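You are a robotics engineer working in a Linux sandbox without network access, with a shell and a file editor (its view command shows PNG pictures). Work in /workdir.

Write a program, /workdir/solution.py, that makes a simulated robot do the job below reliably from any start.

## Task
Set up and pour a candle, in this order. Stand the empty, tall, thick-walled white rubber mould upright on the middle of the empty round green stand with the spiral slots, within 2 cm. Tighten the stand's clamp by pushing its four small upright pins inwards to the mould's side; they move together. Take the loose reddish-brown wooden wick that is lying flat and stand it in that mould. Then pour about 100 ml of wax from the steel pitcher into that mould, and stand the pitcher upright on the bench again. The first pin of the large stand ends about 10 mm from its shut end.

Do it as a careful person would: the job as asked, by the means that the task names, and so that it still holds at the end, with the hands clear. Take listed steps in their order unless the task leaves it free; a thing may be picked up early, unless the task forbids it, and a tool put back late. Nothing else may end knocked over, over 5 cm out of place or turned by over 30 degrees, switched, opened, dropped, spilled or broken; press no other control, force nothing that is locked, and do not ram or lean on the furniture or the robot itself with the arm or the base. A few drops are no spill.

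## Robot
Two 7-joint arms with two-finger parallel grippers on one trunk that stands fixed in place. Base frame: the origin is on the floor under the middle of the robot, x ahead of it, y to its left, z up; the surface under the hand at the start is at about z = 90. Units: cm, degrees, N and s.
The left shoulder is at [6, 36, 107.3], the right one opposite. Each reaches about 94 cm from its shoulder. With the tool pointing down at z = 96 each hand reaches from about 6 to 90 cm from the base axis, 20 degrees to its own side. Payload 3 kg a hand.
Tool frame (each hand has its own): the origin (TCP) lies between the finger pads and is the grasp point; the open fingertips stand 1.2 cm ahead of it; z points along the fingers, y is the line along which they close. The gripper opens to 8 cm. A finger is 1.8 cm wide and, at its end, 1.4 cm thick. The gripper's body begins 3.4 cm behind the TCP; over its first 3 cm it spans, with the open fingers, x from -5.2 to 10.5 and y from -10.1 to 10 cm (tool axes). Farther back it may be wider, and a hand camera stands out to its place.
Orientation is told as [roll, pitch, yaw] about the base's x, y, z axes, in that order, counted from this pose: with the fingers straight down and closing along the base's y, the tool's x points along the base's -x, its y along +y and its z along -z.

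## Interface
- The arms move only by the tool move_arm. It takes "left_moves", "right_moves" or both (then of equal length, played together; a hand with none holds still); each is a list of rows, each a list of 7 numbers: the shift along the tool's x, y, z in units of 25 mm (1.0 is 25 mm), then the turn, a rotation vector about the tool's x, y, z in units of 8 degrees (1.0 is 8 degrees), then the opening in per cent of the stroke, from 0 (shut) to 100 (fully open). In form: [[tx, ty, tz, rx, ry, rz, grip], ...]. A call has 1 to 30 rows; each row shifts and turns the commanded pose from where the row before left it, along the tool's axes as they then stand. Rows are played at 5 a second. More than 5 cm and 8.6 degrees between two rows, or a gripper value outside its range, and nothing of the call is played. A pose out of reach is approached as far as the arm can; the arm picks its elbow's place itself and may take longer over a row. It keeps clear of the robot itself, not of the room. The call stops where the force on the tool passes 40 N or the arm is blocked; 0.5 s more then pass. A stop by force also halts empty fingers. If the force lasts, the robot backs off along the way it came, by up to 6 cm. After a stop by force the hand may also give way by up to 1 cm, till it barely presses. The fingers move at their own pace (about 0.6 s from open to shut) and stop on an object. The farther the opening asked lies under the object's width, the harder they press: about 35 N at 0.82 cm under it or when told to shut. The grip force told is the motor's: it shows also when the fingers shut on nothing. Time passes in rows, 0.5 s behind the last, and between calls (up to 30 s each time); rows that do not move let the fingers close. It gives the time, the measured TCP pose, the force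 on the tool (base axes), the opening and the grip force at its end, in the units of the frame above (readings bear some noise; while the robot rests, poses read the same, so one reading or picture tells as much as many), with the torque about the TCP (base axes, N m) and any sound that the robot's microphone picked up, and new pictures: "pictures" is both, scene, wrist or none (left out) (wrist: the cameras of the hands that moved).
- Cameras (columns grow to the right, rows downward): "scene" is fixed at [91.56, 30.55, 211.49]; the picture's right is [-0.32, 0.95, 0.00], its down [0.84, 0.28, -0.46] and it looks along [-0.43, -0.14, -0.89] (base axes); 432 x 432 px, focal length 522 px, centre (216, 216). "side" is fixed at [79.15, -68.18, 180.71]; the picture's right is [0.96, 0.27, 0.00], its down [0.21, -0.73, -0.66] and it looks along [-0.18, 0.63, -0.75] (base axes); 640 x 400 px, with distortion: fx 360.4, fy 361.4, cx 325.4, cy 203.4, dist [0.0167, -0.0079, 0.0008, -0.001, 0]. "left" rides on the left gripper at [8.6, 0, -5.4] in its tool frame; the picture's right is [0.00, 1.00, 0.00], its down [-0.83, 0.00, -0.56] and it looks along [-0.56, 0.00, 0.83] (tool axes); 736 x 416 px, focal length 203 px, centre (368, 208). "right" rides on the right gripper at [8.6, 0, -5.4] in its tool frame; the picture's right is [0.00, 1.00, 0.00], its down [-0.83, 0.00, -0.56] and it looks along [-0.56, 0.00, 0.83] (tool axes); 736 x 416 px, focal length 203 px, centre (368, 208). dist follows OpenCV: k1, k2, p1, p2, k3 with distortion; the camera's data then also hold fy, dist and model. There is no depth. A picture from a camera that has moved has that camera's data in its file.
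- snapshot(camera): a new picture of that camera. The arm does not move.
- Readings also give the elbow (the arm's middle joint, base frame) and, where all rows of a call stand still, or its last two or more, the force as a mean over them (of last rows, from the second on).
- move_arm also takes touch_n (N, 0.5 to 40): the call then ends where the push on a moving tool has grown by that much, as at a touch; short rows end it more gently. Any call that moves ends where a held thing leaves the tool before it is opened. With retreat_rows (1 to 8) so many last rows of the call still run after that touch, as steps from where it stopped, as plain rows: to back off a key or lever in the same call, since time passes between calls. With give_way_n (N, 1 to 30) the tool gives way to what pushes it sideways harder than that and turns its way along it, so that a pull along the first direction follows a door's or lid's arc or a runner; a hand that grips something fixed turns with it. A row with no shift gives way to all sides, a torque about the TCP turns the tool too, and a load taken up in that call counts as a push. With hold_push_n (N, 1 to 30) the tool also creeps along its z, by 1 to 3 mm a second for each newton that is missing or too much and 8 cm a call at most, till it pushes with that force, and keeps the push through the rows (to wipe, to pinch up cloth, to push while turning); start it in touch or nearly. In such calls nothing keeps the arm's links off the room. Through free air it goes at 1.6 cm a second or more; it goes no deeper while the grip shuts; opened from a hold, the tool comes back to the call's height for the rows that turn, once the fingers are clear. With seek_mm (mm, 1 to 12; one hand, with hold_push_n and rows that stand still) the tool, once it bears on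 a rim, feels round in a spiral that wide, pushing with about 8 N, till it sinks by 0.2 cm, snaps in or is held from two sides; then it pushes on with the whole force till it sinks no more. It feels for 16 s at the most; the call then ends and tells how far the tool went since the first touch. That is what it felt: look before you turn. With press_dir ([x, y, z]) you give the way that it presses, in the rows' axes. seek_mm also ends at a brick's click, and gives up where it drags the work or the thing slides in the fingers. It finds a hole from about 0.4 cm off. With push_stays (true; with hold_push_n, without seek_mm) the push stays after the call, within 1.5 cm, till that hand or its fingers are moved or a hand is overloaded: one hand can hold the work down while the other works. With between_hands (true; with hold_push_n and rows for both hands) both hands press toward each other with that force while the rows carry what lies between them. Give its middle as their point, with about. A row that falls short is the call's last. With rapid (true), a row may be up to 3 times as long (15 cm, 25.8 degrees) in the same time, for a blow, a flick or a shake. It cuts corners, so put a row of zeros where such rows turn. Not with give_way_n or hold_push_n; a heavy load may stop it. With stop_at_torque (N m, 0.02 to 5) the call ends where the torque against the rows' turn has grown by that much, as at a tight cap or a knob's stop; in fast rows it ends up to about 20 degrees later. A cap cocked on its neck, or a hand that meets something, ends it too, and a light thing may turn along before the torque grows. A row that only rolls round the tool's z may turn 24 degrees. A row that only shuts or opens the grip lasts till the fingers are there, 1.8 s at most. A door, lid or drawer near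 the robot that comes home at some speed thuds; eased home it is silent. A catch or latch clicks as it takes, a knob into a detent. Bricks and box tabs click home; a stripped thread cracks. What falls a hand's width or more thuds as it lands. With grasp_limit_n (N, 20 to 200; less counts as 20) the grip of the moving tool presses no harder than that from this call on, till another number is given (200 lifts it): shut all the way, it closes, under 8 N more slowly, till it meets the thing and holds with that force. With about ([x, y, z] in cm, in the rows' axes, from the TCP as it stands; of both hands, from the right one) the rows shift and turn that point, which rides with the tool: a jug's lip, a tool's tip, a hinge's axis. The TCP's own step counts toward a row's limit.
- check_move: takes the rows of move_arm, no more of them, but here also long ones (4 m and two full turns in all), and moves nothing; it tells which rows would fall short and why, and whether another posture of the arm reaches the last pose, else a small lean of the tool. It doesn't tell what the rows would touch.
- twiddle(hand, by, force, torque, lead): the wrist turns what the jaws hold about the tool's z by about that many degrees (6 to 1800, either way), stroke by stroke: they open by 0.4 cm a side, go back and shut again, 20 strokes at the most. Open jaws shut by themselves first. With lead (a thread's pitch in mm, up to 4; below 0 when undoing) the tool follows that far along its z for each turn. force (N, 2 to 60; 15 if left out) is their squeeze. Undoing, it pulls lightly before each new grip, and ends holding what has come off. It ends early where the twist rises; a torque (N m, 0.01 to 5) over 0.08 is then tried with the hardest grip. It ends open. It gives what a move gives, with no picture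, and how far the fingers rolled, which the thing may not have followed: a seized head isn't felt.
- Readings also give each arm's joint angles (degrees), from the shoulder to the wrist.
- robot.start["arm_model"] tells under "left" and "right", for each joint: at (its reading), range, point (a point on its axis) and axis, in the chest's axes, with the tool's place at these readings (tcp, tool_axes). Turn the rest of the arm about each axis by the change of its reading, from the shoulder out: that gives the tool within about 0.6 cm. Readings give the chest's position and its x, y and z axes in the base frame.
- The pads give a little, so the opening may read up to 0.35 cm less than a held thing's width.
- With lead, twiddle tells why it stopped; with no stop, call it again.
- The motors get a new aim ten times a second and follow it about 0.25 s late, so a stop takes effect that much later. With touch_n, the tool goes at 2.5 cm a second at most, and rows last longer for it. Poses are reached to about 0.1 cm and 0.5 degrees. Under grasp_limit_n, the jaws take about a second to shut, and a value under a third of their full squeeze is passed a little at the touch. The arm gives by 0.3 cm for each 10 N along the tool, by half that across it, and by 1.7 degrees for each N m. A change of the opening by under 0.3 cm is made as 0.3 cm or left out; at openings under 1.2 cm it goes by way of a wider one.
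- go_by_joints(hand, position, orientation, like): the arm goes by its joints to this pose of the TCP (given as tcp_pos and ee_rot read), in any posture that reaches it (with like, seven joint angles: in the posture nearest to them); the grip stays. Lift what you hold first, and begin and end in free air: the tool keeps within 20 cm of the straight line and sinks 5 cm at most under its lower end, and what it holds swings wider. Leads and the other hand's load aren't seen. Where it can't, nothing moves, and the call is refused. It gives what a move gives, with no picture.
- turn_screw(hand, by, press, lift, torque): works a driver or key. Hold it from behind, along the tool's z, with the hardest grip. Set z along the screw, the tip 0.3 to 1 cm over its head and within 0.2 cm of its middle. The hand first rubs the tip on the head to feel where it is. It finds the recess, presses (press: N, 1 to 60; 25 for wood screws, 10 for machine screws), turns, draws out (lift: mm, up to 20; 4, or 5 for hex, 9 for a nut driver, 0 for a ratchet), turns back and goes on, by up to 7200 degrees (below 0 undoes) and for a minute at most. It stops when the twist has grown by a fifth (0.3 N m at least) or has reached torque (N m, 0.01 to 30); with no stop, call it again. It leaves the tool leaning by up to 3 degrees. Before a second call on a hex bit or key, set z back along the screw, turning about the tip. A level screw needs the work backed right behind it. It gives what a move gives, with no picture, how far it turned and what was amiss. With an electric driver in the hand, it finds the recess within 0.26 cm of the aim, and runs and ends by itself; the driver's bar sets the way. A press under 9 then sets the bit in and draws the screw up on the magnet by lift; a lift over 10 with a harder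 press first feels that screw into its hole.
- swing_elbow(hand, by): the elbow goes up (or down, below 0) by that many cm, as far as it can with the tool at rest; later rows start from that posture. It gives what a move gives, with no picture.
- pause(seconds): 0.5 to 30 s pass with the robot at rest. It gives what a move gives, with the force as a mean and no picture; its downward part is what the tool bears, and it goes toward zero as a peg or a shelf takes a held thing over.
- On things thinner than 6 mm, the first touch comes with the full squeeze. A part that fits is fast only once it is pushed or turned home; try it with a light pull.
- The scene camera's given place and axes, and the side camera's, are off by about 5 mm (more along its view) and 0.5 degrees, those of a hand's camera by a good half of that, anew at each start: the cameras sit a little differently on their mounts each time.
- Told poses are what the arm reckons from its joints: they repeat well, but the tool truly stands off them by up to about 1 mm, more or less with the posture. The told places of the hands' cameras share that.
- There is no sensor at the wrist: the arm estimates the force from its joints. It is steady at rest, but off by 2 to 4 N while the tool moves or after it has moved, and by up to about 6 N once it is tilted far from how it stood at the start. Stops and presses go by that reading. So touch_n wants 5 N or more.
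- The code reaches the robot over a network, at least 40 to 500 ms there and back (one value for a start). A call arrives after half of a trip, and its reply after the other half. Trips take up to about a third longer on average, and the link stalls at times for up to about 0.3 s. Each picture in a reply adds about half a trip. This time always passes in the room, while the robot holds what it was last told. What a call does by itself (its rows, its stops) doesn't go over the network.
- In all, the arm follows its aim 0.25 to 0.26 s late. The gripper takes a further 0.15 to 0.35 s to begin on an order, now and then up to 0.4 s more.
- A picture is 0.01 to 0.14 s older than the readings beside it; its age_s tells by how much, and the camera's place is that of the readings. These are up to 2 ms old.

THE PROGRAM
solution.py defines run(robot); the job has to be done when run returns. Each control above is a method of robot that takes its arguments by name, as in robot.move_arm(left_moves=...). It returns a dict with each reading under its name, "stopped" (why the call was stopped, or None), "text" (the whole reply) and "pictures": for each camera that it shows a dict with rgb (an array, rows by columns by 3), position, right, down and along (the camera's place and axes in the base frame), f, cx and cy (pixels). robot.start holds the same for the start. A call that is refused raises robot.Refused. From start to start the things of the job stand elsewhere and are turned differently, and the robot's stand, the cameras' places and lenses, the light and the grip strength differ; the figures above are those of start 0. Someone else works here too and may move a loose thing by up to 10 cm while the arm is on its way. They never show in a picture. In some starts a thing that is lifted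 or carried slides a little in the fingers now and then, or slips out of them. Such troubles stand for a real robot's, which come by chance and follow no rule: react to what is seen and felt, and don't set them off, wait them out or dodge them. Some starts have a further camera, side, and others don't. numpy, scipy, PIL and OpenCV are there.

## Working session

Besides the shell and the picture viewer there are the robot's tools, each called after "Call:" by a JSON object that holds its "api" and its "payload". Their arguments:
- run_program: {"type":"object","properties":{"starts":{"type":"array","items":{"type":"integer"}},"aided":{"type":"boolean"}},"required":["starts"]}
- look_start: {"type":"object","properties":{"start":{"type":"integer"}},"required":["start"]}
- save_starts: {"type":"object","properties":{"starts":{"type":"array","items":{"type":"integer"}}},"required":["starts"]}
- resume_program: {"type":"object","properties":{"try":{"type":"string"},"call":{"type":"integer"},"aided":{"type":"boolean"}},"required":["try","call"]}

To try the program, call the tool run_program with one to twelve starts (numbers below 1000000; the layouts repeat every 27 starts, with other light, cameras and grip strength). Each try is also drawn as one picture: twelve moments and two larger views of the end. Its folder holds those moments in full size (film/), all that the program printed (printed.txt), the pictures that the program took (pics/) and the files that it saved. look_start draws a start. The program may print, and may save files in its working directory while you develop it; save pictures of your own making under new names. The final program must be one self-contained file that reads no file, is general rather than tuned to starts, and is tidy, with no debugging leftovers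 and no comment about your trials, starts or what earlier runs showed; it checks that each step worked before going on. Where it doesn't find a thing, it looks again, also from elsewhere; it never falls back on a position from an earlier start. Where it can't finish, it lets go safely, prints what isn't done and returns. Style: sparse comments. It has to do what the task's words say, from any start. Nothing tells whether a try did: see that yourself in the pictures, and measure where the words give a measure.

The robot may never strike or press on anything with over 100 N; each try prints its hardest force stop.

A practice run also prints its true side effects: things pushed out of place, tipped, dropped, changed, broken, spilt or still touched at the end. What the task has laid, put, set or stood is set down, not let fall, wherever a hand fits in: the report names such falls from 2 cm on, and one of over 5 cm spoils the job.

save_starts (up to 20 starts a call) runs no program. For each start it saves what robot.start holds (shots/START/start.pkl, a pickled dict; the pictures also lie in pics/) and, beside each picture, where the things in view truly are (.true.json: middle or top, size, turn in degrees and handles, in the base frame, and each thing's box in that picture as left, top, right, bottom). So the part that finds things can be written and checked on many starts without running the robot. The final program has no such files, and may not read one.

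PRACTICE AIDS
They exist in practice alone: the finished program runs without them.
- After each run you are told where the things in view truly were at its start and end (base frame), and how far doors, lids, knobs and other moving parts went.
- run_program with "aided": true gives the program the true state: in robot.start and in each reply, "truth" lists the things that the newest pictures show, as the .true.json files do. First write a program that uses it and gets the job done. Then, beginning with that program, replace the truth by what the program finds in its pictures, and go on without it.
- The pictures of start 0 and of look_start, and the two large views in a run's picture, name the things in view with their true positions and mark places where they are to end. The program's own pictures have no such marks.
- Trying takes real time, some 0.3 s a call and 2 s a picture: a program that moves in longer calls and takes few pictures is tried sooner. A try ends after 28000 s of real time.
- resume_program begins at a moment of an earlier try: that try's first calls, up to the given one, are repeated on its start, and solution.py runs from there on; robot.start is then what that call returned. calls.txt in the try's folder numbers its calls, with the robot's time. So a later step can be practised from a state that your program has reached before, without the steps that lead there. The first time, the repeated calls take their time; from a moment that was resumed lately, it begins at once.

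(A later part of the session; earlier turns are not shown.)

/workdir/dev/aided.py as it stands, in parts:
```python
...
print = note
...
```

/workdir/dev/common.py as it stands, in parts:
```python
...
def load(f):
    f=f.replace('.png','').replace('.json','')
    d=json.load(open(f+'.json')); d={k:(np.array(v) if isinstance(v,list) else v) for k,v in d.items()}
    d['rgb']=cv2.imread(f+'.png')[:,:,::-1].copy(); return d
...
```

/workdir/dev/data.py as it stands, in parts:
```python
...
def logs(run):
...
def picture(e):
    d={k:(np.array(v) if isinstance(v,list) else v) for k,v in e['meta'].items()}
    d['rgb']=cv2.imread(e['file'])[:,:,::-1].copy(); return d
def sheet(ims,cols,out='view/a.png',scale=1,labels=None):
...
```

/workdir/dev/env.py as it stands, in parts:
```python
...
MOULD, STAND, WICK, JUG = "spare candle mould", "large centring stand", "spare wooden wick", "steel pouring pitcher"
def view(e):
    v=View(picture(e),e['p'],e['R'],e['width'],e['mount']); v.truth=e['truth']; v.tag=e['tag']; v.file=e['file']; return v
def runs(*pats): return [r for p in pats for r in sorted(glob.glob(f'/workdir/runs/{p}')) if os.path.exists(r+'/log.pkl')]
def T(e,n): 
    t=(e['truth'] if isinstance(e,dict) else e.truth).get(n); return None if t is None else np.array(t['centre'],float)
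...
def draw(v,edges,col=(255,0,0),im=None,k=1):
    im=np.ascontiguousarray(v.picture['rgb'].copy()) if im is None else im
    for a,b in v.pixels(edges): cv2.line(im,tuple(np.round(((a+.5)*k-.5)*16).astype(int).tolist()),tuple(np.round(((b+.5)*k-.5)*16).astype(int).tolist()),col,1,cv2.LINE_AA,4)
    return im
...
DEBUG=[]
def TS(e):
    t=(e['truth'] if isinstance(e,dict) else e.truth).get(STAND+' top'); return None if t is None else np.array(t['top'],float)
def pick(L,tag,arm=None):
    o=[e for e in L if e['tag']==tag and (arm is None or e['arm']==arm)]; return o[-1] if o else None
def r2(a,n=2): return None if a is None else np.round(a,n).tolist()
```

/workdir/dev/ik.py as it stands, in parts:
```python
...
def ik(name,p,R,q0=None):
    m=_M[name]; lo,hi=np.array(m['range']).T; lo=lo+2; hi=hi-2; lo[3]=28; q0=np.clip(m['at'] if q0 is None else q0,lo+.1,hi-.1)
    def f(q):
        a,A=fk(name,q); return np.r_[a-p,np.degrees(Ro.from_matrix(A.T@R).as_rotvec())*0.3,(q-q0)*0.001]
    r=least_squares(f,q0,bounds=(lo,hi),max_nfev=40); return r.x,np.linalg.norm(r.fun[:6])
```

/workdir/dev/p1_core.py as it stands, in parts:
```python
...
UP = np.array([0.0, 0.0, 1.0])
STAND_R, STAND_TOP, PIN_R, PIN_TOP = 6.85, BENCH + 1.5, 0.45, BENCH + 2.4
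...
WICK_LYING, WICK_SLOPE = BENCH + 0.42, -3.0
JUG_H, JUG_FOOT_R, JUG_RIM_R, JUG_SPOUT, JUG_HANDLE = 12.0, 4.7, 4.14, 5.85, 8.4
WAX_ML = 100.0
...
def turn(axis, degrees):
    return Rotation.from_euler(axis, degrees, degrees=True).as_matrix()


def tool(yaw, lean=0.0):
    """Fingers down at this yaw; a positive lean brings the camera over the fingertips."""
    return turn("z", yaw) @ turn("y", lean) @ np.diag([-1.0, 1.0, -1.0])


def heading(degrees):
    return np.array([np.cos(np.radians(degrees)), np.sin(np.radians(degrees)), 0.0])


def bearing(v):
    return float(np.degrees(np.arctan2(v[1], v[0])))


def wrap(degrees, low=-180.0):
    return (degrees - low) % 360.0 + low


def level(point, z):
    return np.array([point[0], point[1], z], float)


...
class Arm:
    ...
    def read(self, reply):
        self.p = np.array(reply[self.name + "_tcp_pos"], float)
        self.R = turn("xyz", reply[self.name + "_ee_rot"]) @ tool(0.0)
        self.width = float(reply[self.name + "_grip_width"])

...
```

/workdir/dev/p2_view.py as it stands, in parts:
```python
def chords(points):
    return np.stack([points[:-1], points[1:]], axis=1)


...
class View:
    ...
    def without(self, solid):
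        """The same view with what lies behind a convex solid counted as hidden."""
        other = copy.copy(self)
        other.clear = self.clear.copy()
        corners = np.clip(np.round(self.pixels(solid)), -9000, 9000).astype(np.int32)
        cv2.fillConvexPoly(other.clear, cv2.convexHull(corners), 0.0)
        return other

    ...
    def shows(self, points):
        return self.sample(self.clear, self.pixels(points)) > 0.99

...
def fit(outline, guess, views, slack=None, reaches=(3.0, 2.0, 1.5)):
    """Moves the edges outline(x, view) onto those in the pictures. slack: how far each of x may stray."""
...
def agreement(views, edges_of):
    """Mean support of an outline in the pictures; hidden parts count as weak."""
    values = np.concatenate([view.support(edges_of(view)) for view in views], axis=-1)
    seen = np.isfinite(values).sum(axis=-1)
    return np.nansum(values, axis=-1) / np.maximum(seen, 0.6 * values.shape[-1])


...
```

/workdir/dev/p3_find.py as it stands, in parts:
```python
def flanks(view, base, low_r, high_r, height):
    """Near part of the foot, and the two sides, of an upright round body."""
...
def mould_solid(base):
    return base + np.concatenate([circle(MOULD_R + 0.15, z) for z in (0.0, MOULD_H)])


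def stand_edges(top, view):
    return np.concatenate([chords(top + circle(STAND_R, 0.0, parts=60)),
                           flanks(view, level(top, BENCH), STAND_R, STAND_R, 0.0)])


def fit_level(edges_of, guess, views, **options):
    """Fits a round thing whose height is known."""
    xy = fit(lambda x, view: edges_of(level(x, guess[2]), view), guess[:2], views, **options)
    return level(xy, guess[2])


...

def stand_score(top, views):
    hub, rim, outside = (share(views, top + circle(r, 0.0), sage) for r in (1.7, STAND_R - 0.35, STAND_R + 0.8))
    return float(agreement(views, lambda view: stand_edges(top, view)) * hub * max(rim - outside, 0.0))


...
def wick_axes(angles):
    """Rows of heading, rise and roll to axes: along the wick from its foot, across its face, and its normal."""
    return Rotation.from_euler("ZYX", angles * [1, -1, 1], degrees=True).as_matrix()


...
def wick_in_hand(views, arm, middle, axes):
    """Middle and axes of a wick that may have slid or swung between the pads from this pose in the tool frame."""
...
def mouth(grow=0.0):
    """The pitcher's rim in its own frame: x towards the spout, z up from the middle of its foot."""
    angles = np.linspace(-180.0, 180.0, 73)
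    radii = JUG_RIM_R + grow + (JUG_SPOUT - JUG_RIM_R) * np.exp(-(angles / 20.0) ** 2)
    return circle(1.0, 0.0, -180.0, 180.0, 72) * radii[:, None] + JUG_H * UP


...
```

View /workdir/view/a.png

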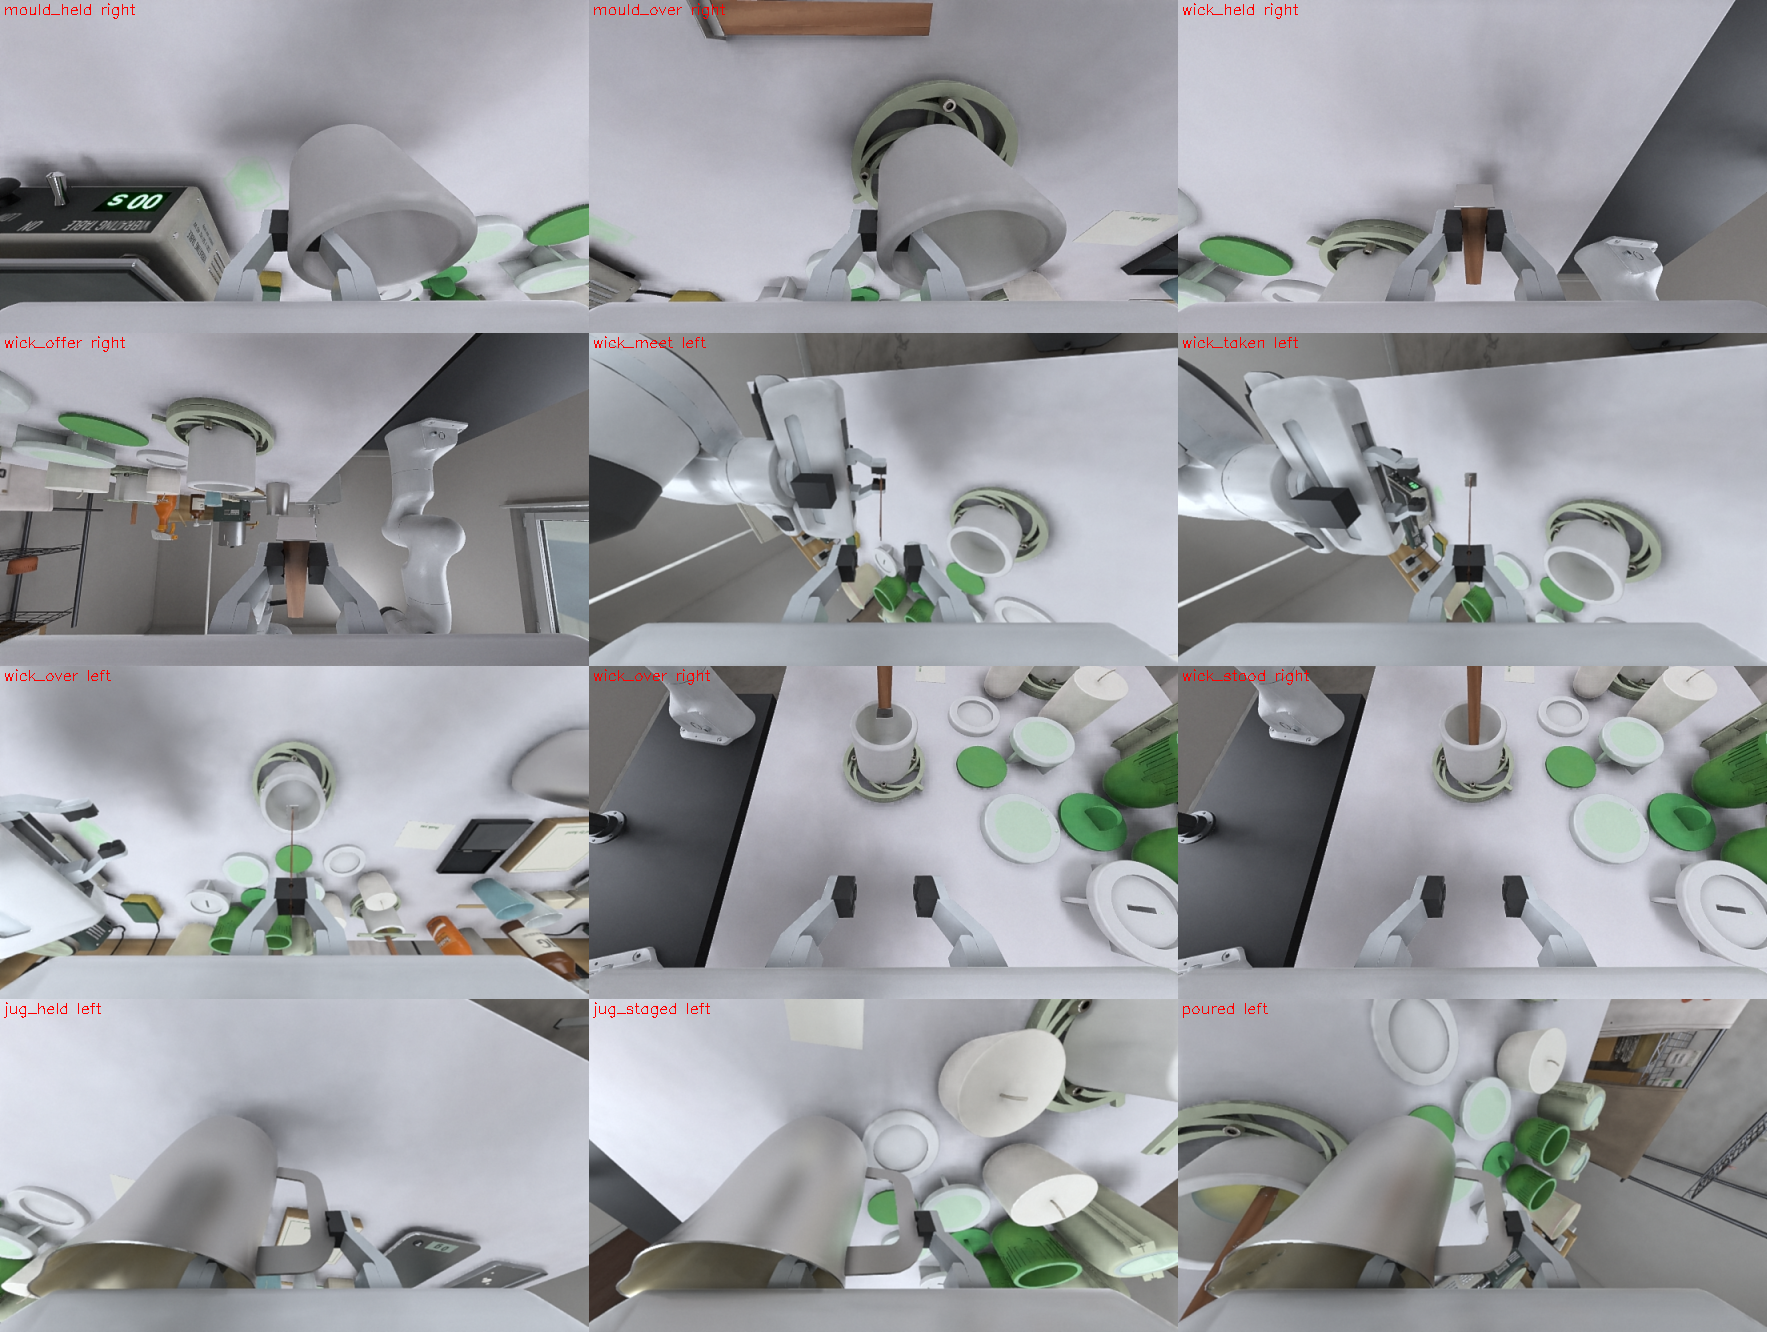

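```bash
cd /workdir; cat runs/018_start5/dev.txt | head -8; cat runs/018_start5/printed.txt | head; python3 - <<'E'
import json,glob
o=[]
for s in range(27):
    for f in sorted(glob.glob(f'/workdir/shots/{s}/pics/*.true.json')):
        d=json.load(open(f)); d=d if isinstance(d,list) else d.get('things',d)
        j=[t for t in d if t['name']=='steel pouring pitcher']
        if j: o.append((s,j[0]['centre'][:2],j[0]['yaw'])); break
print(o)
E
cat > /tmp/s2.py <<'E'
exec(open('/workdir/dev/env.py').read())
L=logs('/workdir/runs/018_start5')
tags=[('mould_low','right'),('mould_held','right'),('mould_over','right'),('mould_down','right'),('mould_set','right'),('pins_after','right')]
sheet([picture(pick(L,*t))['rgb'] for t in tags],3,'/workdir/view/a.png',0.8,[t[0]+' '+t[1] for t in tags])
E
python3 /tmp/s2.py
```

```text
low [57.1, -11.6, 93.5] 177.0 0  in hand [0.  3.9 2. ] w 3.62
held [57.0, -11.7, 95.7] 177.0 1  in hand [0.1 3.8 2.7] w 0.89
over [54.9, 4.9, 95.7] 177.0 1  in hand [0.1 3.8 2.7] w 0.89
over [55.0, 5.0, 95.0] 176.0 1  in hand [0.1 3.9 2.7] w 0.89
tcp [ 0.05 -3.83  7.24]
set at 97.64 [ 0.5 -9.6  4. ] [-0. -0.  0.]
TROUBLE the right arm stopped short (stopped in row 3 (right hand): the force on the tool passed its limit at 40 N (the readings are from after the stop); the commanded pose is now the measured one)
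TROUBLE the right arm stopped short (stopped in row 3 (right hand): the force on the tool passed its limit at 40 N (the readings are from after the stop); the commanded pose is now the measured one)
[(0, [41.4, 45.1], -75.0), (1, [44.1, 37.6], -142.0), (2, [41.5, 30.2], -21.0), (3, [53.5, 22.8], 111.0), (4, [39.3, 43.3], 123.0), (5, [50.7, 42.7], 3.0), (6, [49.1, 23.5], 93.0), (7, [51.0, 46.7], -73.0), (8, [47.0, 35.4], 62.0), (9, [44.2, 32.4], 72.0), (10, [41.7, 26.7], -14.0), (11, [41.2, 26.6], -103.0), (12, [50.6, 29.1], 11.0), (13, [43.5, 47.8], 7.0), (14, [40.2, 31.4], -5.0), (15, [40.3, 43.3], -158.0), (16, [44.8, 40.7], 25.0), (17, [41.1, 30.3], -162.0), (18, [45.0, 30.4], 118.0), (19, [43.1, 29.4], 177.0), (20, [46.8, 30.8], -91.0), (21, [38.2, 35.3], 100.0), (22, [39.2, 10.7], 100.0), (23, [46.3, 22.5], -44.0), (24, [46.6, 24.2], -32.0), (25, [43.3, 16.2], -5.0), (26, [40.1, 39.0], 71.0)]Traceback (most recent call last):
  File "/tmp/s2.py", line 4, in <module>
    sheet([picture(pick(L,*t))['rgb'] for t in tags],3,'/workdir/view/a.png',0.8,[t[0]+' '+t[1] for t in tags])
           ~~~~~~~^^^^^^^^^^^^
  File "/workdir/dev/data.py", line 13, in picture
    d={k:(np.array(v) if isinstance(v,list) else v) for k,v in e['meta'].items()}
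                                                               ~^^^^^^^^
TypeError: 'NoneType' object is not subscriptable
```

View /workdir/view/a.png

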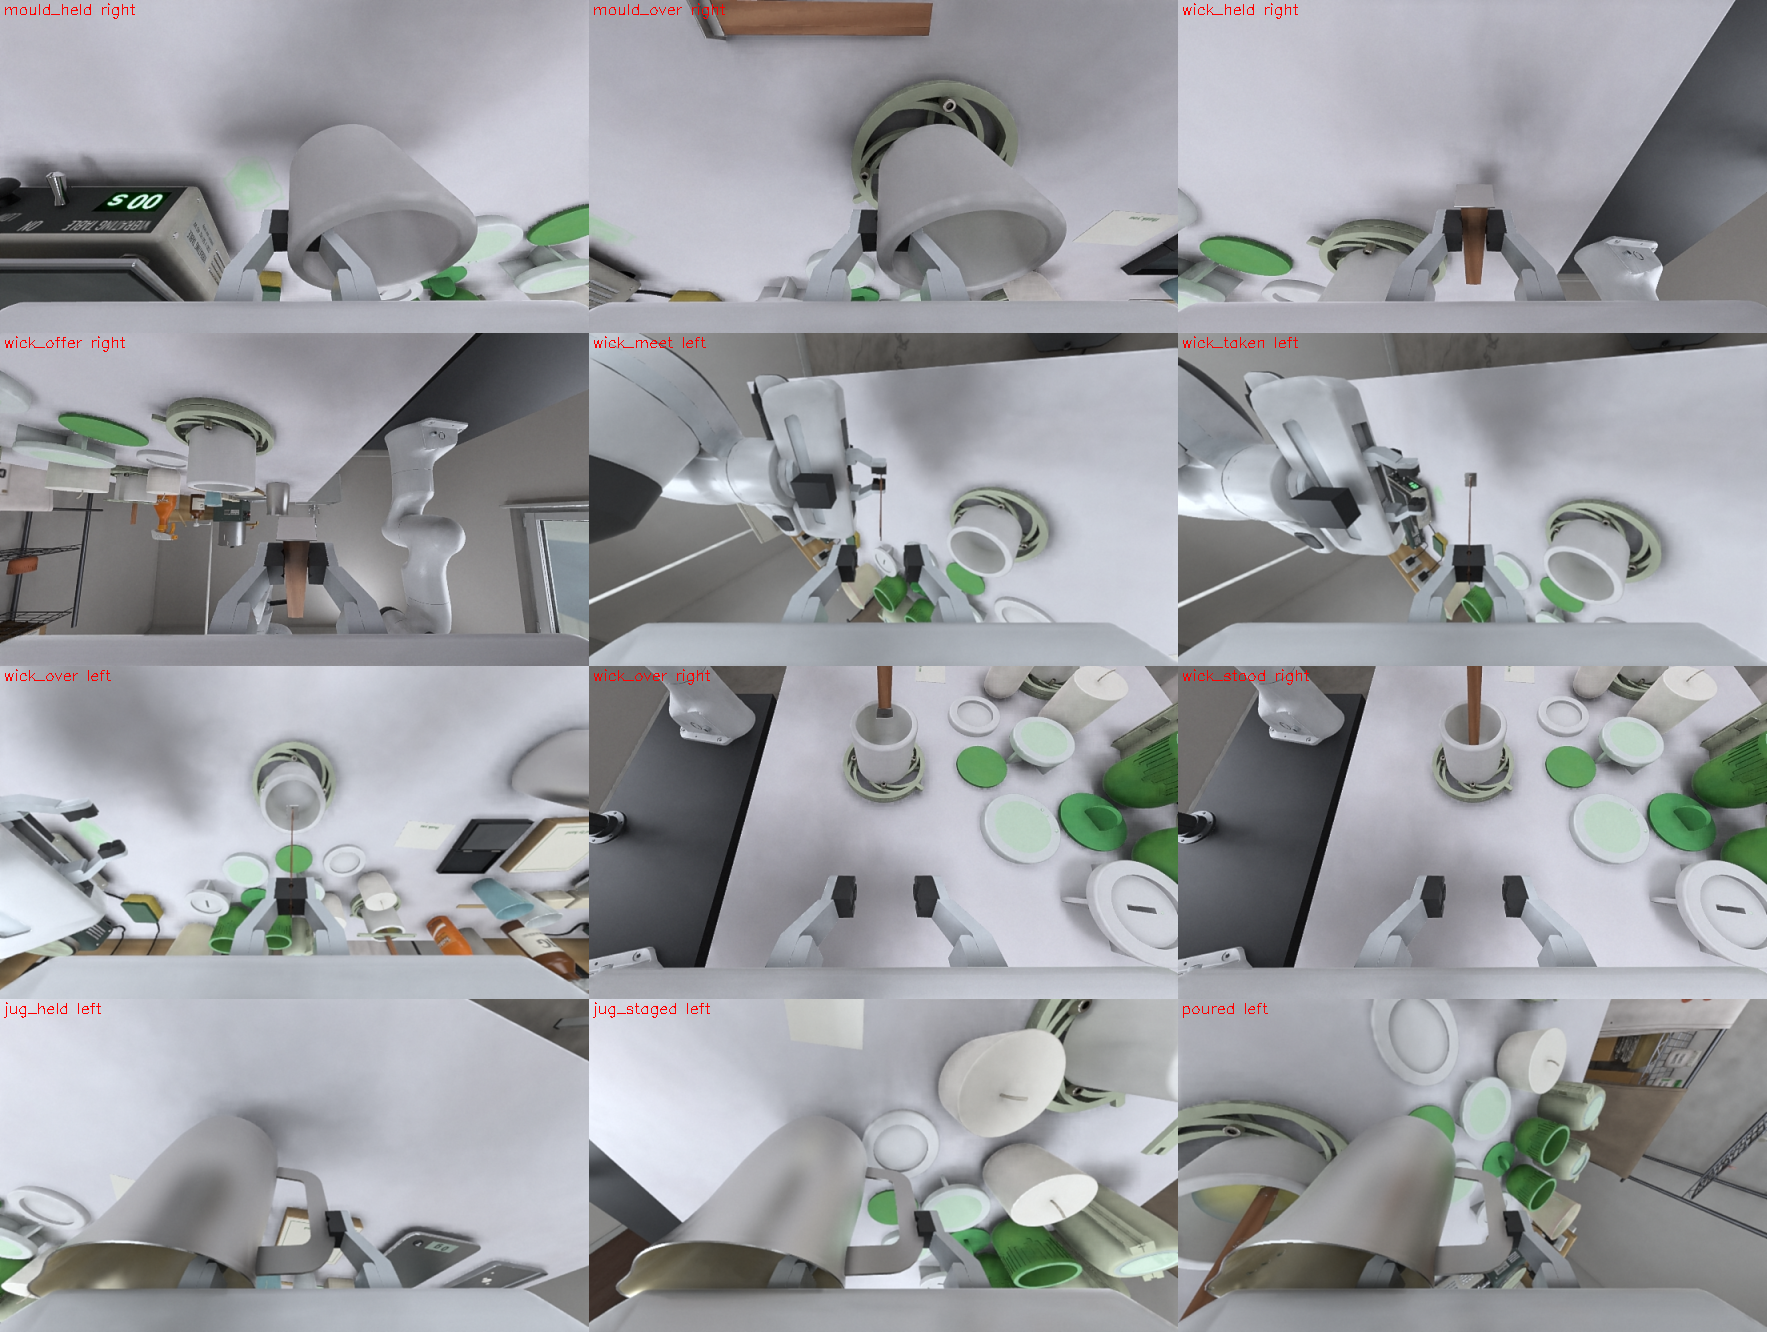

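```bash
cd /workdir; python3 - <<'E'
import re
s=open('dev/p1_core.py').read()
s=s.replace("JUG_H, JUG_FOOT_R, JUG_RIM_R, JUG_SPOUT, JUG_HANDLE = 12.0, 4.7, 4.14, 5.85, 8.4","JUG_H, JUG_FOOT_R, JUG_RIM_R, JUG_SPOUT, JUG_HANDLE = 12.0, 4.7, 4.16, 5.96, 8.4")
open('dev/p1_core.py','w').write(s)
s=open('dev/p3_find.py').read()
s=s.replace("np.exp(-(angles / 20.0) ** 2)","np.exp(-(angles / 21.0) ** 2)")
s=s.replace('''def stand_score(top, views):''','''def held_upright(edges_of, view, base):
    """Foot of an upright thing in the fingers that may have slid down from base, and how well it shows."""
    def score(foot):
        return float(agreement([view], lambda view: edges_of(foot, view)))

    guess = max((base - drop * UP for drop in np.arange(-0.4, 3.0, 0.1)), key=score)
    foot = fit(edges_of, guess, [view], slack=[0.5, 0.5, 0.5], reaches=(4.0, 2.5, 1.5))
    return foot, score(foot)


def stand_score(top, views):''')
s+='''

def jug_edges(foot, spout, view):
    return np.concatenate([chords(foot + mouth() @ turn("z", spout).T), flanks(view, foot, JUG_FOOT_R, JUG_RIM_R, JUG_H)])
'''
open('dev/p3_find.py','w').write(s)
E
cat > /tmp/t9.py <<'E'
exec(open('/workdir/dev/env.py').read())
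for r in runs('018_*','017_start4','015_*'):
    L=logs(r)
    for e in L:
        if e['tag'] in('mould_held','mould_over','mould_down'):
            v=view(e); t0=time.time()
            nom=v.p+[0,3.82,-5.55]
            f,s=held_upright(mould_edges,v,nom)
            M=T(e,MOULD); S=TS(e); extra=''
            if e['tag']!='mould_held' and S is not None:
                vv=v.without(mould_solid(f)); top=fit_level(stand_edges,level(S,STAND_TOP),[vv]); extra=f'stand err {r2((top-S)[:2])} sc {float(agreement([vv],lambda view:stand_edges(top,view))):.2f} off {r2((f-top)[:2])}'
            print(r[-7:],e['tag'][6:],r2(f-nom),round(s,2),'err',r2(f-M+[0,0,3.5]),extra)
    e=pick(L,'mould_set'); 
    if e: print('    true final',r2((T(e,MOULD)-TS(e))[:2]))
E
python3 /tmp/t9.py 2>&1 | head -70
```

```text
start10 held [0.08, -0.0, -0.01] 0.59 err [0.09, 0.02, -0.02] 
start10 over [0.09, 0.02, 0.03] 0.65 err [0.09, -0.03, -0.01] stand err [0.07, -0.05] sc 0.59 off [0.01, -0.08]
start10 over [0.08, 0.01, 0.0] 0.63 err [-0.02, 0.01, -0.02] stand err [0.03, -0.0] sc 0.56 off [0.05, -0.09]
start10 down [0.08, 0.03, 0.04] 0.67 err [-0.0, 0.03, 0.03] stand err [0.04, 0.04] sc 0.59 off [0.06, -0.11]
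    true final [0.1, -0.1]
start11 held [-0.0, 0.01, 0.04] 0.66 err [-0.0, 0.0, -0.02] 
start11 over [-0.05, -0.01, 0.01] 0.62 err [-0.02, -0.09, -0.07] stand err [-0.01, -0.02] sc 0.58 off [-0.0, -0.07]
start11 over [-0.06, -0.0, 0.01] 0.59 err [-0.06, -0.04, -0.06] stand err [-0.02, -0.04] sc 0.62 off [-0.04, -0.01]
start11 down [-0.04, 0.02, 0.04] 0.61 err [-0.03, -0.01, -0.03] stand err [-0.06, -0.05] sc 0.62 off [-0.07, -0.06]
    true final [-0.1, -0.1]
_start3 held [0.02, -0.0, 0.0] 0.59 err [-0.02, 0.03, 0.01] 
_start3 over [-0.0, 0.0, 0.01] 0.62 err [0.05, -0.08, 0.02] stand err [0.02, -0.05] sc 0.60 off [0.03, -0.13]
_start3 over [-0.01, 0.0, 0.01] 0.62 err [0.01, 0.0, -0.05] stand err [-0.01, -0.06] sc 0.62 off [0.02, -0.13]
_start3 down [-0.0, 0.01, 0.02] 0.64 err [-0.02, -0.04, 0.01] stand err [-0.05, 0.02] sc 0.58 off [0.03, -0.15]
    true final [0.0, -0.1]
_start5 held [0.04, -0.02, -0.67] 0.63 err [0.12, -0.03, 0.02] 
_start5 over [-0.09, -0.02, -0.71] 0.63 err [0.05, -0.01, -0.06] stand err [0.04, -0.15] sc 0.67 off [0.61, -8.65]
_start5 over [-0.02, 0.03, -0.65] 0.6 err [0.03, -0.04, 0.02] stand err [0.05, -0.12] sc 0.68 off [0.68, -8.62]
_start5 down [-0.01, 0.07, -0.58] 0.64 err [0.04, 0.06, 0.01] stand err [0.02, -0.09] sc 0.68 off [0.62, -8.65]
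    true final [0.5, -9.6]
_start6 held [0.09, -0.0, -0.01] 0.54 err [0.08, -0.0, -0.02] 
_start6 over [0.08, -0.01, -0.02] 0.61 err [-0.03, 0.01, -0.01] stand err [-0.03, -0.01] sc 0.61 off [0.1, -0.08]
_start6 over [0.08, -0.0, -0.01] 0.62 err [0.02, -0.04, 0.06] stand err [-0.02, -0.01] sc 0.62 off [0.04, -0.03]
_start6 down [0.08, 0.01, 0.02] 0.62 err [0.04, 0.06, 0.02] stand err [0.02, 0.04] sc 0.60 off [0.02, -0.08]
    true final [0.0, -0.1]
_start7 held [-0.04, 0.0, -0.01] 0.62 err [-0.03, -0.04, -0.07] 
_start7 over [-0.06, -0.0, -0.01] 0.61 err [-0.06, 0.04, -0.07] stand err [-0.02, -0.01] sc 0.58 off [-0.14, -0.15]
_start7 over [-0.06, -0.0, -0.01] 0.61 err [-0.04, 0.01, -0.05] stand err [-0.06, -0.01] sc 0.60 off [-0.08, -0.18]
_start7 down [-0.06, -0.0, -0.0] 0.62 err [0.02, 0.03, -0.03] stand err [-0.02, 0.03] sc 0.60 off [-0.06, -0.2]
    true final [-0.1, -0.2]
_start8 held [-0.07, 0.01, -0.03] 0.65 err [-0.01, 0.02, -0.1] 
_start8 over [-0.07, -0.0, -0.04] 0.63 err [-0.02, -0.01, -0.06] stand err [-0.02, -0.06] sc 0.57 off [-0.11, -0.15]
_start8 over [-0.07, 0.01, -0.03] 0.62 err [-0.03, -0.02, -0.03] stand err [-0.01, -0.04] sc 0.58 off [-0.02, -0.19]
_start8 down [-0.07, 0.03, 0.0] 0.64 err [0.03, 0.01, -0.03] stand err [0.02, 0.02] sc 0.60 off [0.01, -0.21]
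    true final [-0.1, -0.2]
_start9 held [0.08, 0.01, -0.01] 0.65 err [0.02, -0.02, -0.03] 
_start9 over [0.07, 0.0, -0.02] 0.61 err [0.04, -0.03, -0.09] stand err [0.05, -0.07] sc 0.54 off [-0.01, -0.06]
_start9 over [0.06, 0.01, -0.02] 0.64 err [0.04, 0.01, -0.04] stand err [0.06, -0.07] sc 0.57 off [-0.01, 0.07]
_start9 down [0.07, 0.02, 0.01] 0.67 err [0.08, -0.07, -0.04] stand err [0.09, -0.01] sc 0.59 off [-0.01, 0.04]
    true final [0.0, 0.0]
_start4 held [0.03, 0.01, -0.03] 0.6 err [-0.01, 0.08, -0.0] 
_start4 over [0.03, 0.0, -0.02] 0.6 err [-0.1, 0.11, -0.1] stand err [-0.07, 0.06] sc 0.60 off [0.17, -0.05]
_start4 over [0.03, 0.0, -0.02] 0.6 err [-0.06, 0.04, -0.06] stand err [-0.06, 0.03] sc 0.61 off [0.2, -0.08]
    true final [0.3, 0.0]
_start2 held [0.06, 0.01, 0.05] 0.62 err [0.11, 0.01, 0.05] 
_start2 over [0.06, 0.01, 0.06] 0.61 err [0.08, -0.04, 0.08] stand err [0.06, -0.02] sc 0.55 off [0.01, -0.12]
_start2 over [0.06, 0.01, 0.06] 0.58 err [0.0, -0.0, 0.04] stand err [0.03, 0.01] sc 0.52 off [-0.03, -0.01]
    true final [0.0, -0.1]
_start3 held [0.01, 0.0, -0.02] 0.58 err [0.03, 0.05, -0.01] 
_start3 over [0.01, 0.01, 0.01] 0.63 err [0.02, -0.08, 0.08] stand err [0.03, -0.07] sc 0.59 off [0.09, -0.01]
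_start3 over [0.01, 0.01, -0.01] 0.62 err [-0.01, 0.01, 0.02] stand err [0.01, -0.04] sc 0.59 off [0.08, -0.06]
    true final [0.1, -0.1]
```

```bash
cd /workdir; cat > /tmp/t10.py <<'E'
exec(open('/workdir/dev/env.py').read())
ims=[]
for r in runs('018_*','017_start4'):
    L=logs(r)
    for e in L:
        if e['tag'] in('jug_held','jug_staged','jug_back') and e['arm']=='left':
            v=view(e); t0=time.time()
            J=e['truth'].get(JUG); psi=bearing(-v.R[:,1]); side=wrap(J['yaw']-psi)
            if abs(side)>90: psi+=180
            nom=v.p+6.15*heading(psi)-[0,0,9.1]
            f,s=held_upright(lambda foot,view:jug_edges(foot,psi,view),v,nom)
            tr=np.array(J['centre'])+1.2*heading(J['yaw'])-[0,0,6]
            f2,s2=held_upright(lambda foot,view:jug_edges(foot,psi+40,view),v,v.p+6.15*heading(psi+40)-[0,0,9.1])
            print(r[-7:],e['tag'],round(side),r2(turn('z',-psi)@(f-nom)),round(s,2),'err',r2(turn('z',-psi)@(f-tr)),'wrong',round(s2,2), e['width'])
            if len(ims)<4 and e['tag']!='jug_back': ims.append(draw(v,jug_edges(f,psi,v)))
sheet(ims,2)
for r in runs('018_*','017_start4'):
    L=logs(r)
    def show(tag,res,e):
        W=T(e,WICK)
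        print(r[-7:],tag,None if res is None else (r2(res[0]-W),r2(res[1][:,0]),),DEBUG[-1],round(time.time()-t0,1))
    class A: pass
    e=pick(L,'wick_held')
    if not e: continue
    a=A(); a.p,a.R=e['p'],e['R']
    mid=np.array([-3.85,0,0.9]); ax=np.diag([-1.,1,-1])@wick_axes(np.array([0,-3.,0]))
    t0=time.time(); show('held',wick_in_hand([view(e)],a,mid,ax),e)
    e=pick(L,'wick_meet','right'); a.p,a.R=e['p'],e['R']
    t0=time.time(); show('meet',wick_in_hand([view(e),view(pick(L,'wick_meet','left'))],a,mid,ax),e)
    mid=np.array([0,0,5.55]); ax=np.array([[0,0,-1.],[1,0,0],[0,-1,0]]).T
    e=pick(L,'wick_taken'); a.p,a.R=e['p'],e['R']
    t0=time.time(); show('taken',wick_in_hand([view(e)],a,mid,ax),e)
    e=pick(L,'wick_over','left'); a.p,a.R=e['p'],e['R']
    t0=time.time(); show('over',wick_in_hand([view(e),view(pick(L,'wick_over','right'))],a,mid,ax),e)
E
python3 /tmp/t10.py 2>&1 | head -70
```

```text
start10 jug_held 0 [0.07, 0.15, -0.03] 0.43 err [0.31, 0.2, -0.13] wrong 0.14 4.47
start10 jug_staged 0 [0.15, 0.08, -0.04] 0.36 err [0.25, 0.09, -0.19] wrong 0.08 4.47
start10 jug_back 0 [0.13, 0.21, -0.01] 0.38 err [0.21, 0.22, -0.11] wrong 0.05 4.47
start11 jug_held 1 [0.02, 0.14, -0.05] 0.45 err [0.2, 0.1, -0.14] wrong -0.0 4.5
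start11 jug_staged 1 [-0.19, -0.04, -0.27] 0.57 err [0.1, 0.06, -0.08] wrong 0.02 4.5
start11 jug_back 1 [-0.25, -0.08, -0.22] 0.53 err [0.06, -0.07, -0.08] wrong 0.02 4.5
_start3 jug_held 0 [0.11, 0.22, 0.05] 0.42 err [0.23, 0.29, -0.06] wrong 0.01 4.47
_start3 jug_staged 0 [0.12, 0.16, -0.06] 0.51 err [0.26, 0.18, -0.25] wrong -0.04 4.47
_start3 jug_back 0 [0.25, 0.15, -0.05] 0.37 err [0.39, 0.14, -0.13] wrong -0.02 4.47
_start6 jug_held 0 [0.06, 0.26, -0.01] 0.45 err [0.19, 0.17, -0.12] wrong -0.03 4.49
_start6 jug_staged -1 [0.04, 0.17, 0.0] 0.54 err [0.17, 0.18, -0.14] wrong -0.03 4.49
_start6 jug_back 0 [0.09, 0.12, 0.13] 0.37 err [0.28, 0.13, 0.05] wrong 0.04 4.49
_start7 jug_held 1 [0.05, 0.14, 0.03] 0.5 err [0.29, 0.16, -0.07] wrong 0.01 4.5
_start7 jug_staged 2 [0.12, 0.17, 0.01] 0.54 err [0.25, 0.26, -0.17] wrong -0.01 4.47
_start7 jug_back 2 [0.08, 0.15, 0.04] 0.51 err [0.15, 0.25, -0.11] wrong 0.01 4.47
_start9 jug_held 0 [0.08, 0.21, -0.09] 0.51 err [0.31, 0.18, -0.07] wrong 0.02 4.47
_start9 jug_staged 0 [0.13, 0.26, -0.09] 0.51 err [0.21, 0.25, -0.13] wrong 0.0 4.47
_start9 jug_back 1 [0.11, 0.22, 0.02] 0.5 err [0.17, 0.2, -0.09] wrong -0.04 4.47
_start4 jug_held 0 [-0.21, -0.02, -0.26] 0.51 err [0.13, -0.04, 0.02] wrong 0.01 4.51
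_start4 jug_staged 0 [-0.17, -0.04, -0.24] 0.47 err [0.15, 0.04, -0.06] wrong 0.01 4.51
_start4 jug_back 1 [-0.07, 0.09, -0.3] 0.55 err [0.2, 0.08, -0.06] wrong -0.02 4.51
start10 held ([0.03, 0.98, 0.19], [-0.0, 0.99, -0.14]) ([-0.94, -0.07, -0.59, 5.23, -0.34], 0.82) 0.1
start10 meet ([-0.02, 0.19, 0.24], [-0.0, 0.69, 0.72]) ([-0.23, 0.01, -0.05, 0.36, -0.06], 0.61) 0.1
start10 taken ([0.48, -0.15, 0.03], [0.06, 0.68, 0.73]) ([-0.78, -0.02, -0.11, 3.41, 1.49], 0.6) 0.1
start10 over ([-0.0, -0.05, -1.5], [-0.02, -0.0, 1.0]) ([0.01, -0.02, 1.4, -0.97, 0.97], 0.54) 0.1
start11 held ([-0.08, 2.12, -0.45], [-0.0, 0.99, -0.11]) ([-2.21, 0.04, 0.16, 3.21, 0.05], 0.83) 0.1
start11 meet ([0.04, 0.08, -0.07], [0.01, 0.69, 0.73]) ([-0.0, -0.03, 0.07, 0.1, 0.25], 0.63) 0.1
start11 taken ([-0.26, -0.24, -0.36], [-0.06, 0.68, 0.73]) ([0.59, 0.01, 0.33, -3.52, -0.01], 0.59) 0.1
start11 over ([-0.12, 0.03, 0.01], [0.01, 0.0, 1.0]) ([-0.01, 0.01, 0.03, 0.39, -0.03], 0.53) 0.1
_start3 held ([-0.01, 1.52, -0.07], [-0.0, 0.99, -0.13]) ([-1.6, -0.0, -0.27, 4.53, -0.2], 0.82) 0.1
_start3 meet ([0.05, 0.17, 0.24], [0.01, 0.69, 0.73]) ([-0.22, -0.06, 0.05, 0.24, 0.3], 0.66) 0.1
_start3 taken ([0.27, 0.11, 0.06], [0.05, 0.68, 0.73]) ([-0.65, -0.01, -0.16, 2.85, -1.03], 0.68) 0.1
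_start3 over ([0.04, -0.04, -0.0], [0.03, -0.0, 1.0]) ([-0.31, -0.01, -0.02, 1.48, -1.0], 0.58) 0.1
_start6 held ([-0.02, 1.14, 0.17], [0.0, 0.99, -0.14]) ([-1.06, 0.01, -0.6, 5.15, 0.23], 0.82) 0.1
_start6 meet ([-0.05, 0.09, 0.11], [-0.01, 0.68, 0.73]) ([-0.02, 0.01, -0.04, 0.1, -0.34], 0.65) 0.1
_start6 taken ([-0.25, -0.32, -0.38], [-0.06, 0.68, 0.73]) ([0.48, 0.0, 0.52, -3.15, -0.25], 0.61) 0.1
_start6 over ([-0.15, 0.02, 0.12], [-0.02, 0.0, 1.0]) ([0.22, 0.0, -0.08, -1.19, -0.16], 0.52) 0.1
_start7 held ([0.03, 1.11, 0.03], [0.0, 0.99, -0.14]) ([-1.19, -0.03, -0.53, 4.84, 0.1], 0.82) 0.1
_start7 meet ([-0.05, 0.07, 0.13], [-0.01, 0.69, 0.73]) ([-0.04, 0.01, -0.09, 0.48, -0.38], 0.57) 0.1
_start7 taken ([-0.11, 0.34, 0.5], [0.04, 0.68, 0.73]) ([-0.23, -0.02, -0.58, 2.31, 1.57], 0.48) 0.1
_start7 over ([-0.16, -0.09, 0.28], [-0.05, 0.0, 1.0]) ([0.35, -0.02, -0.18, -2.86, 1.74], 0.45) 0.1
_start8 held ([-0.01, 1.11, -0.02], [0.01, 0.99, -0.13]) ([-1.14, 0.04, -0.34, 4.22, 0.36], 0.82) 0.1
_start8 meet ([-0.03, -0.14, 0.04], [-0.0, 0.69, 0.73]) ([0.12, -0.0, -0.11, 0.41, -0.2], 0.53) 0.1
_start8 taken ([0.39, 0.08, 0.04], [0.05, 0.69, 0.73]) ([-0.71, -0.0, -0.05, 3.08, -0.85], 0.46) 0.1
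_start8 over ([-0.19, 0.02, 0.17], [-0.04, 0.0, 1.0]) ([0.38, -0.01, 0.47, -2.66, 0.79], 0.45) 0.1
_start9 held ([0.06, 0.82, 0.25], [0.01, 0.99, -0.15]) ([-0.77, 0.04, -0.7, 5.97, 0.45], 0.83) 0.1
_start9 meet ([0.03, 0.03, 0.12], [-0.0, 0.68, 0.73]) ([-0.03, -0.04, 0.07, 0.43, -0.07], 0.63) 0.1
_start9 taken ([-0.34, 0.23, 0.3], [-0.04, 0.68, 0.73]) ([0.69, 0.02, -0.37, -1.99, 0.86], 0.64) 0.1
_start9 over None ([0.93, -0.03, -0.75, 12.13, 0.39], -0.06) 0.1
_start4 held ([0.02, 1.09, 0.15], [0.0, 0.99, -0.15]) ([-1.06, -0.03, -0.62, 5.46, 0.07], 0.83) 0.1
_start4 meet ([-0.1, 0.0, 0.0], [0.0, 0.69, 0.72]) ([0.07, 0.04, -0.05, 0.34, 0.1], 0.62) 0.1
_start4 taken ([-0.26, 0.19, 0.34], [0.01, 0.68, 0.73]) ([0.12, -0.01, -0.46, 0.68, 1.11], 0.63) 0.1
_start4 over ([-0.03, -0.04, -0.19], [0.03, 0.0, 1.0]) ([-0.18, -0.02, 0.13, 1.37, -1.03], 0.56) 0.1
```

View /workdir/view/a.png

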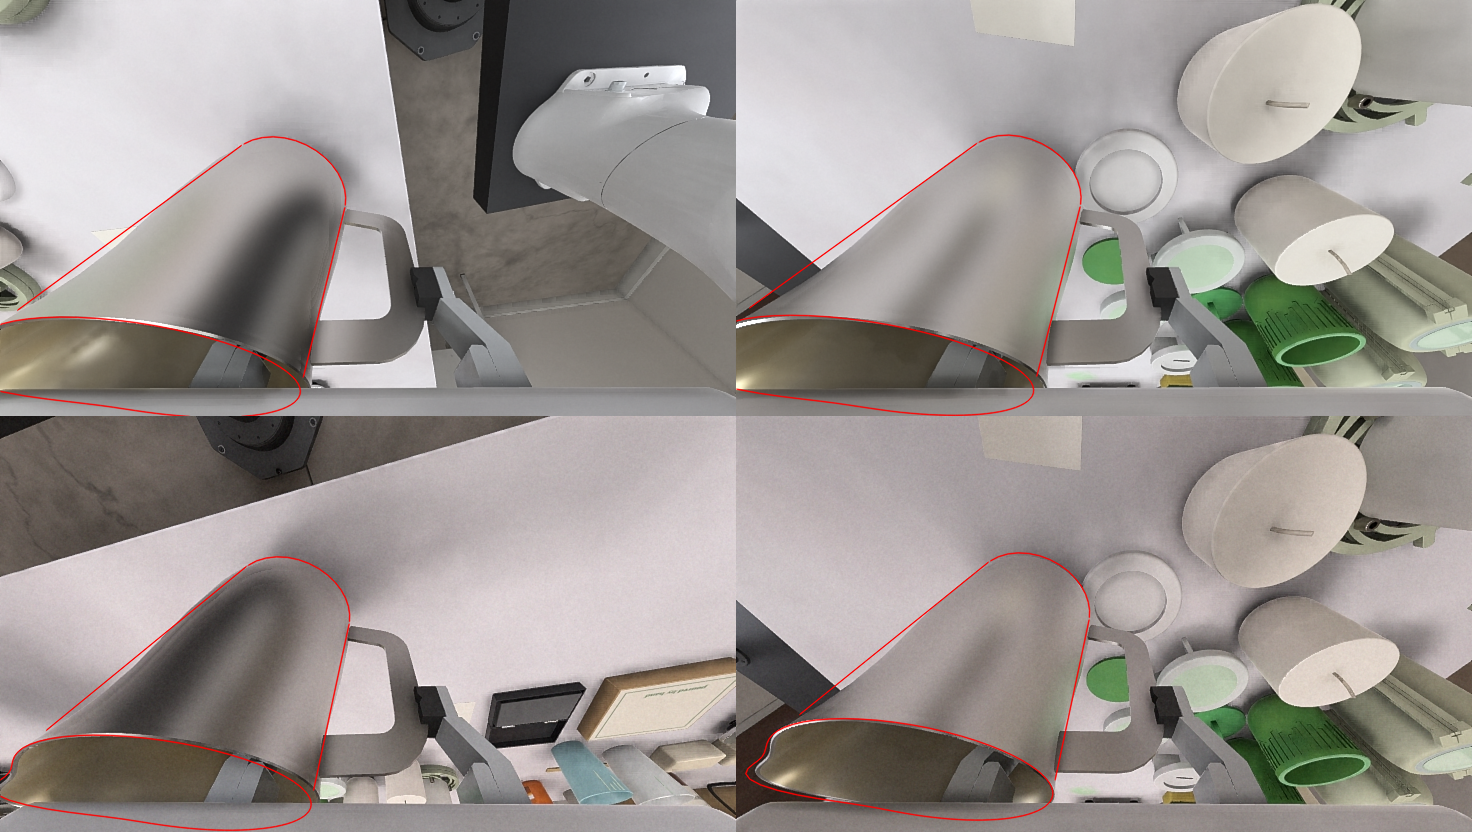

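```bash
cd /workdir; cat dev/ik.py | head -40; cat > /tmp/t11.py <<'E'
exec(open('/workdir/dev/env.py').read())
from ik import ik
for S in ((60,0),(60,10),(55,0),(50,0),(50,10)):
    S=np.array([*S,0.])
    H=S+[-4,-19,103]; Q=tool(90,-50); g=H+Q@[-9.3,0,1.25]; Lr=turn('x',-43)@tool(0)
    o=[]
    for n,p,R in (('right',H,Q),('right',H-6*Q[:,2]+[0,-10,3],Q),('left',g,Lr),('left',g-12*Lr[:,2],Lr),('left',level(g,112.5),tool(0)),('left',S+[0,0,112.5],tool(0)),('left',S+[-4,-13,101.7],tool(0)),('right',S+[0,-20,109],tool(-90,65)),('right',S+[0,-13.5,100.5],tool(-90,58))):
        q,e=ik(n,p,R); o.append(f'{q[3]:.0f}/{e:.1f}')
    print(S[:2],o)
E
python3 /tmp/t11.py
```

```text
import numpy as np, pickle
from scipy.spatial.transform import Rotation as Ro
from scipy.optimize import least_squares
_M=pickle.load(open('/workdir/shots/0/start.pkl','rb'))['arm_model']
def fk(name,q):
    m=_M[name]; R=np.eye(3); t=np.zeros(3)
    for a,p,d in zip(m['axis'],m['point'],np.radians(np.array(q)-m['at'])):
        Q=Ro.from_rotvec(np.array(a)*d).as_matrix(); p=np.array(p); t=t+R@(p-Q@p); R=R@Q
    return R@m['tcp']+t+[0,0,107.3], R@np.array(m['tool_axes']).T
def ik(name,p,R,q0=None):
    m=_M[name]; lo,hi=np.array(m['range']).T; lo=lo+2; hi=hi-2; lo[3]=28; q0=np.clip(m['at'] if q0 is None else q0,lo+.1,hi-.1)
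    def f(q):
        a,A=fk(name,q); return np.r_[a-p,np.degrees(Ro.from_matrix(A.T@R).as_rotvec())*0.3,(q-q0)*0.001]
    r=least_squares(f,q0,bounds=(lo,hi),max_nfev=40); return r.x,np.linalg.norm(r.fun[:6])
[60.  0.] ['135/0.0', '124/0.0', '107/0.0', '109/0.0', '74/0.0', '89/0.0', '85/0.0', '121/0.0', '123/0.0']
[60. 10.] ['128/0.0', '128/0.0', '117/0.0', '116/0.0', '94/0.0', '101/0.0', '103/0.0', '120/0.0', '118/0.0']
[55.  0.] ['140/0.0', '133/0.0', '115/0.0', '118/0.0', '86/0.0', '99/0.0', '95/0.0', '131/0.0', '132/0.0']
[50.  0.] ['150/0.0', '144/0.0', '122/0.0', '125/0.0', '95/0.0', '108/0.0', '104/0.0', '140/0.0', '141/0.0']
[50. 10.] ['146/0.0', '150/0.0', '133/0.0', '133/0.0', '112/0.0', '120/0.0', '120/0.0', '139/0.0', '136/0.0']
```

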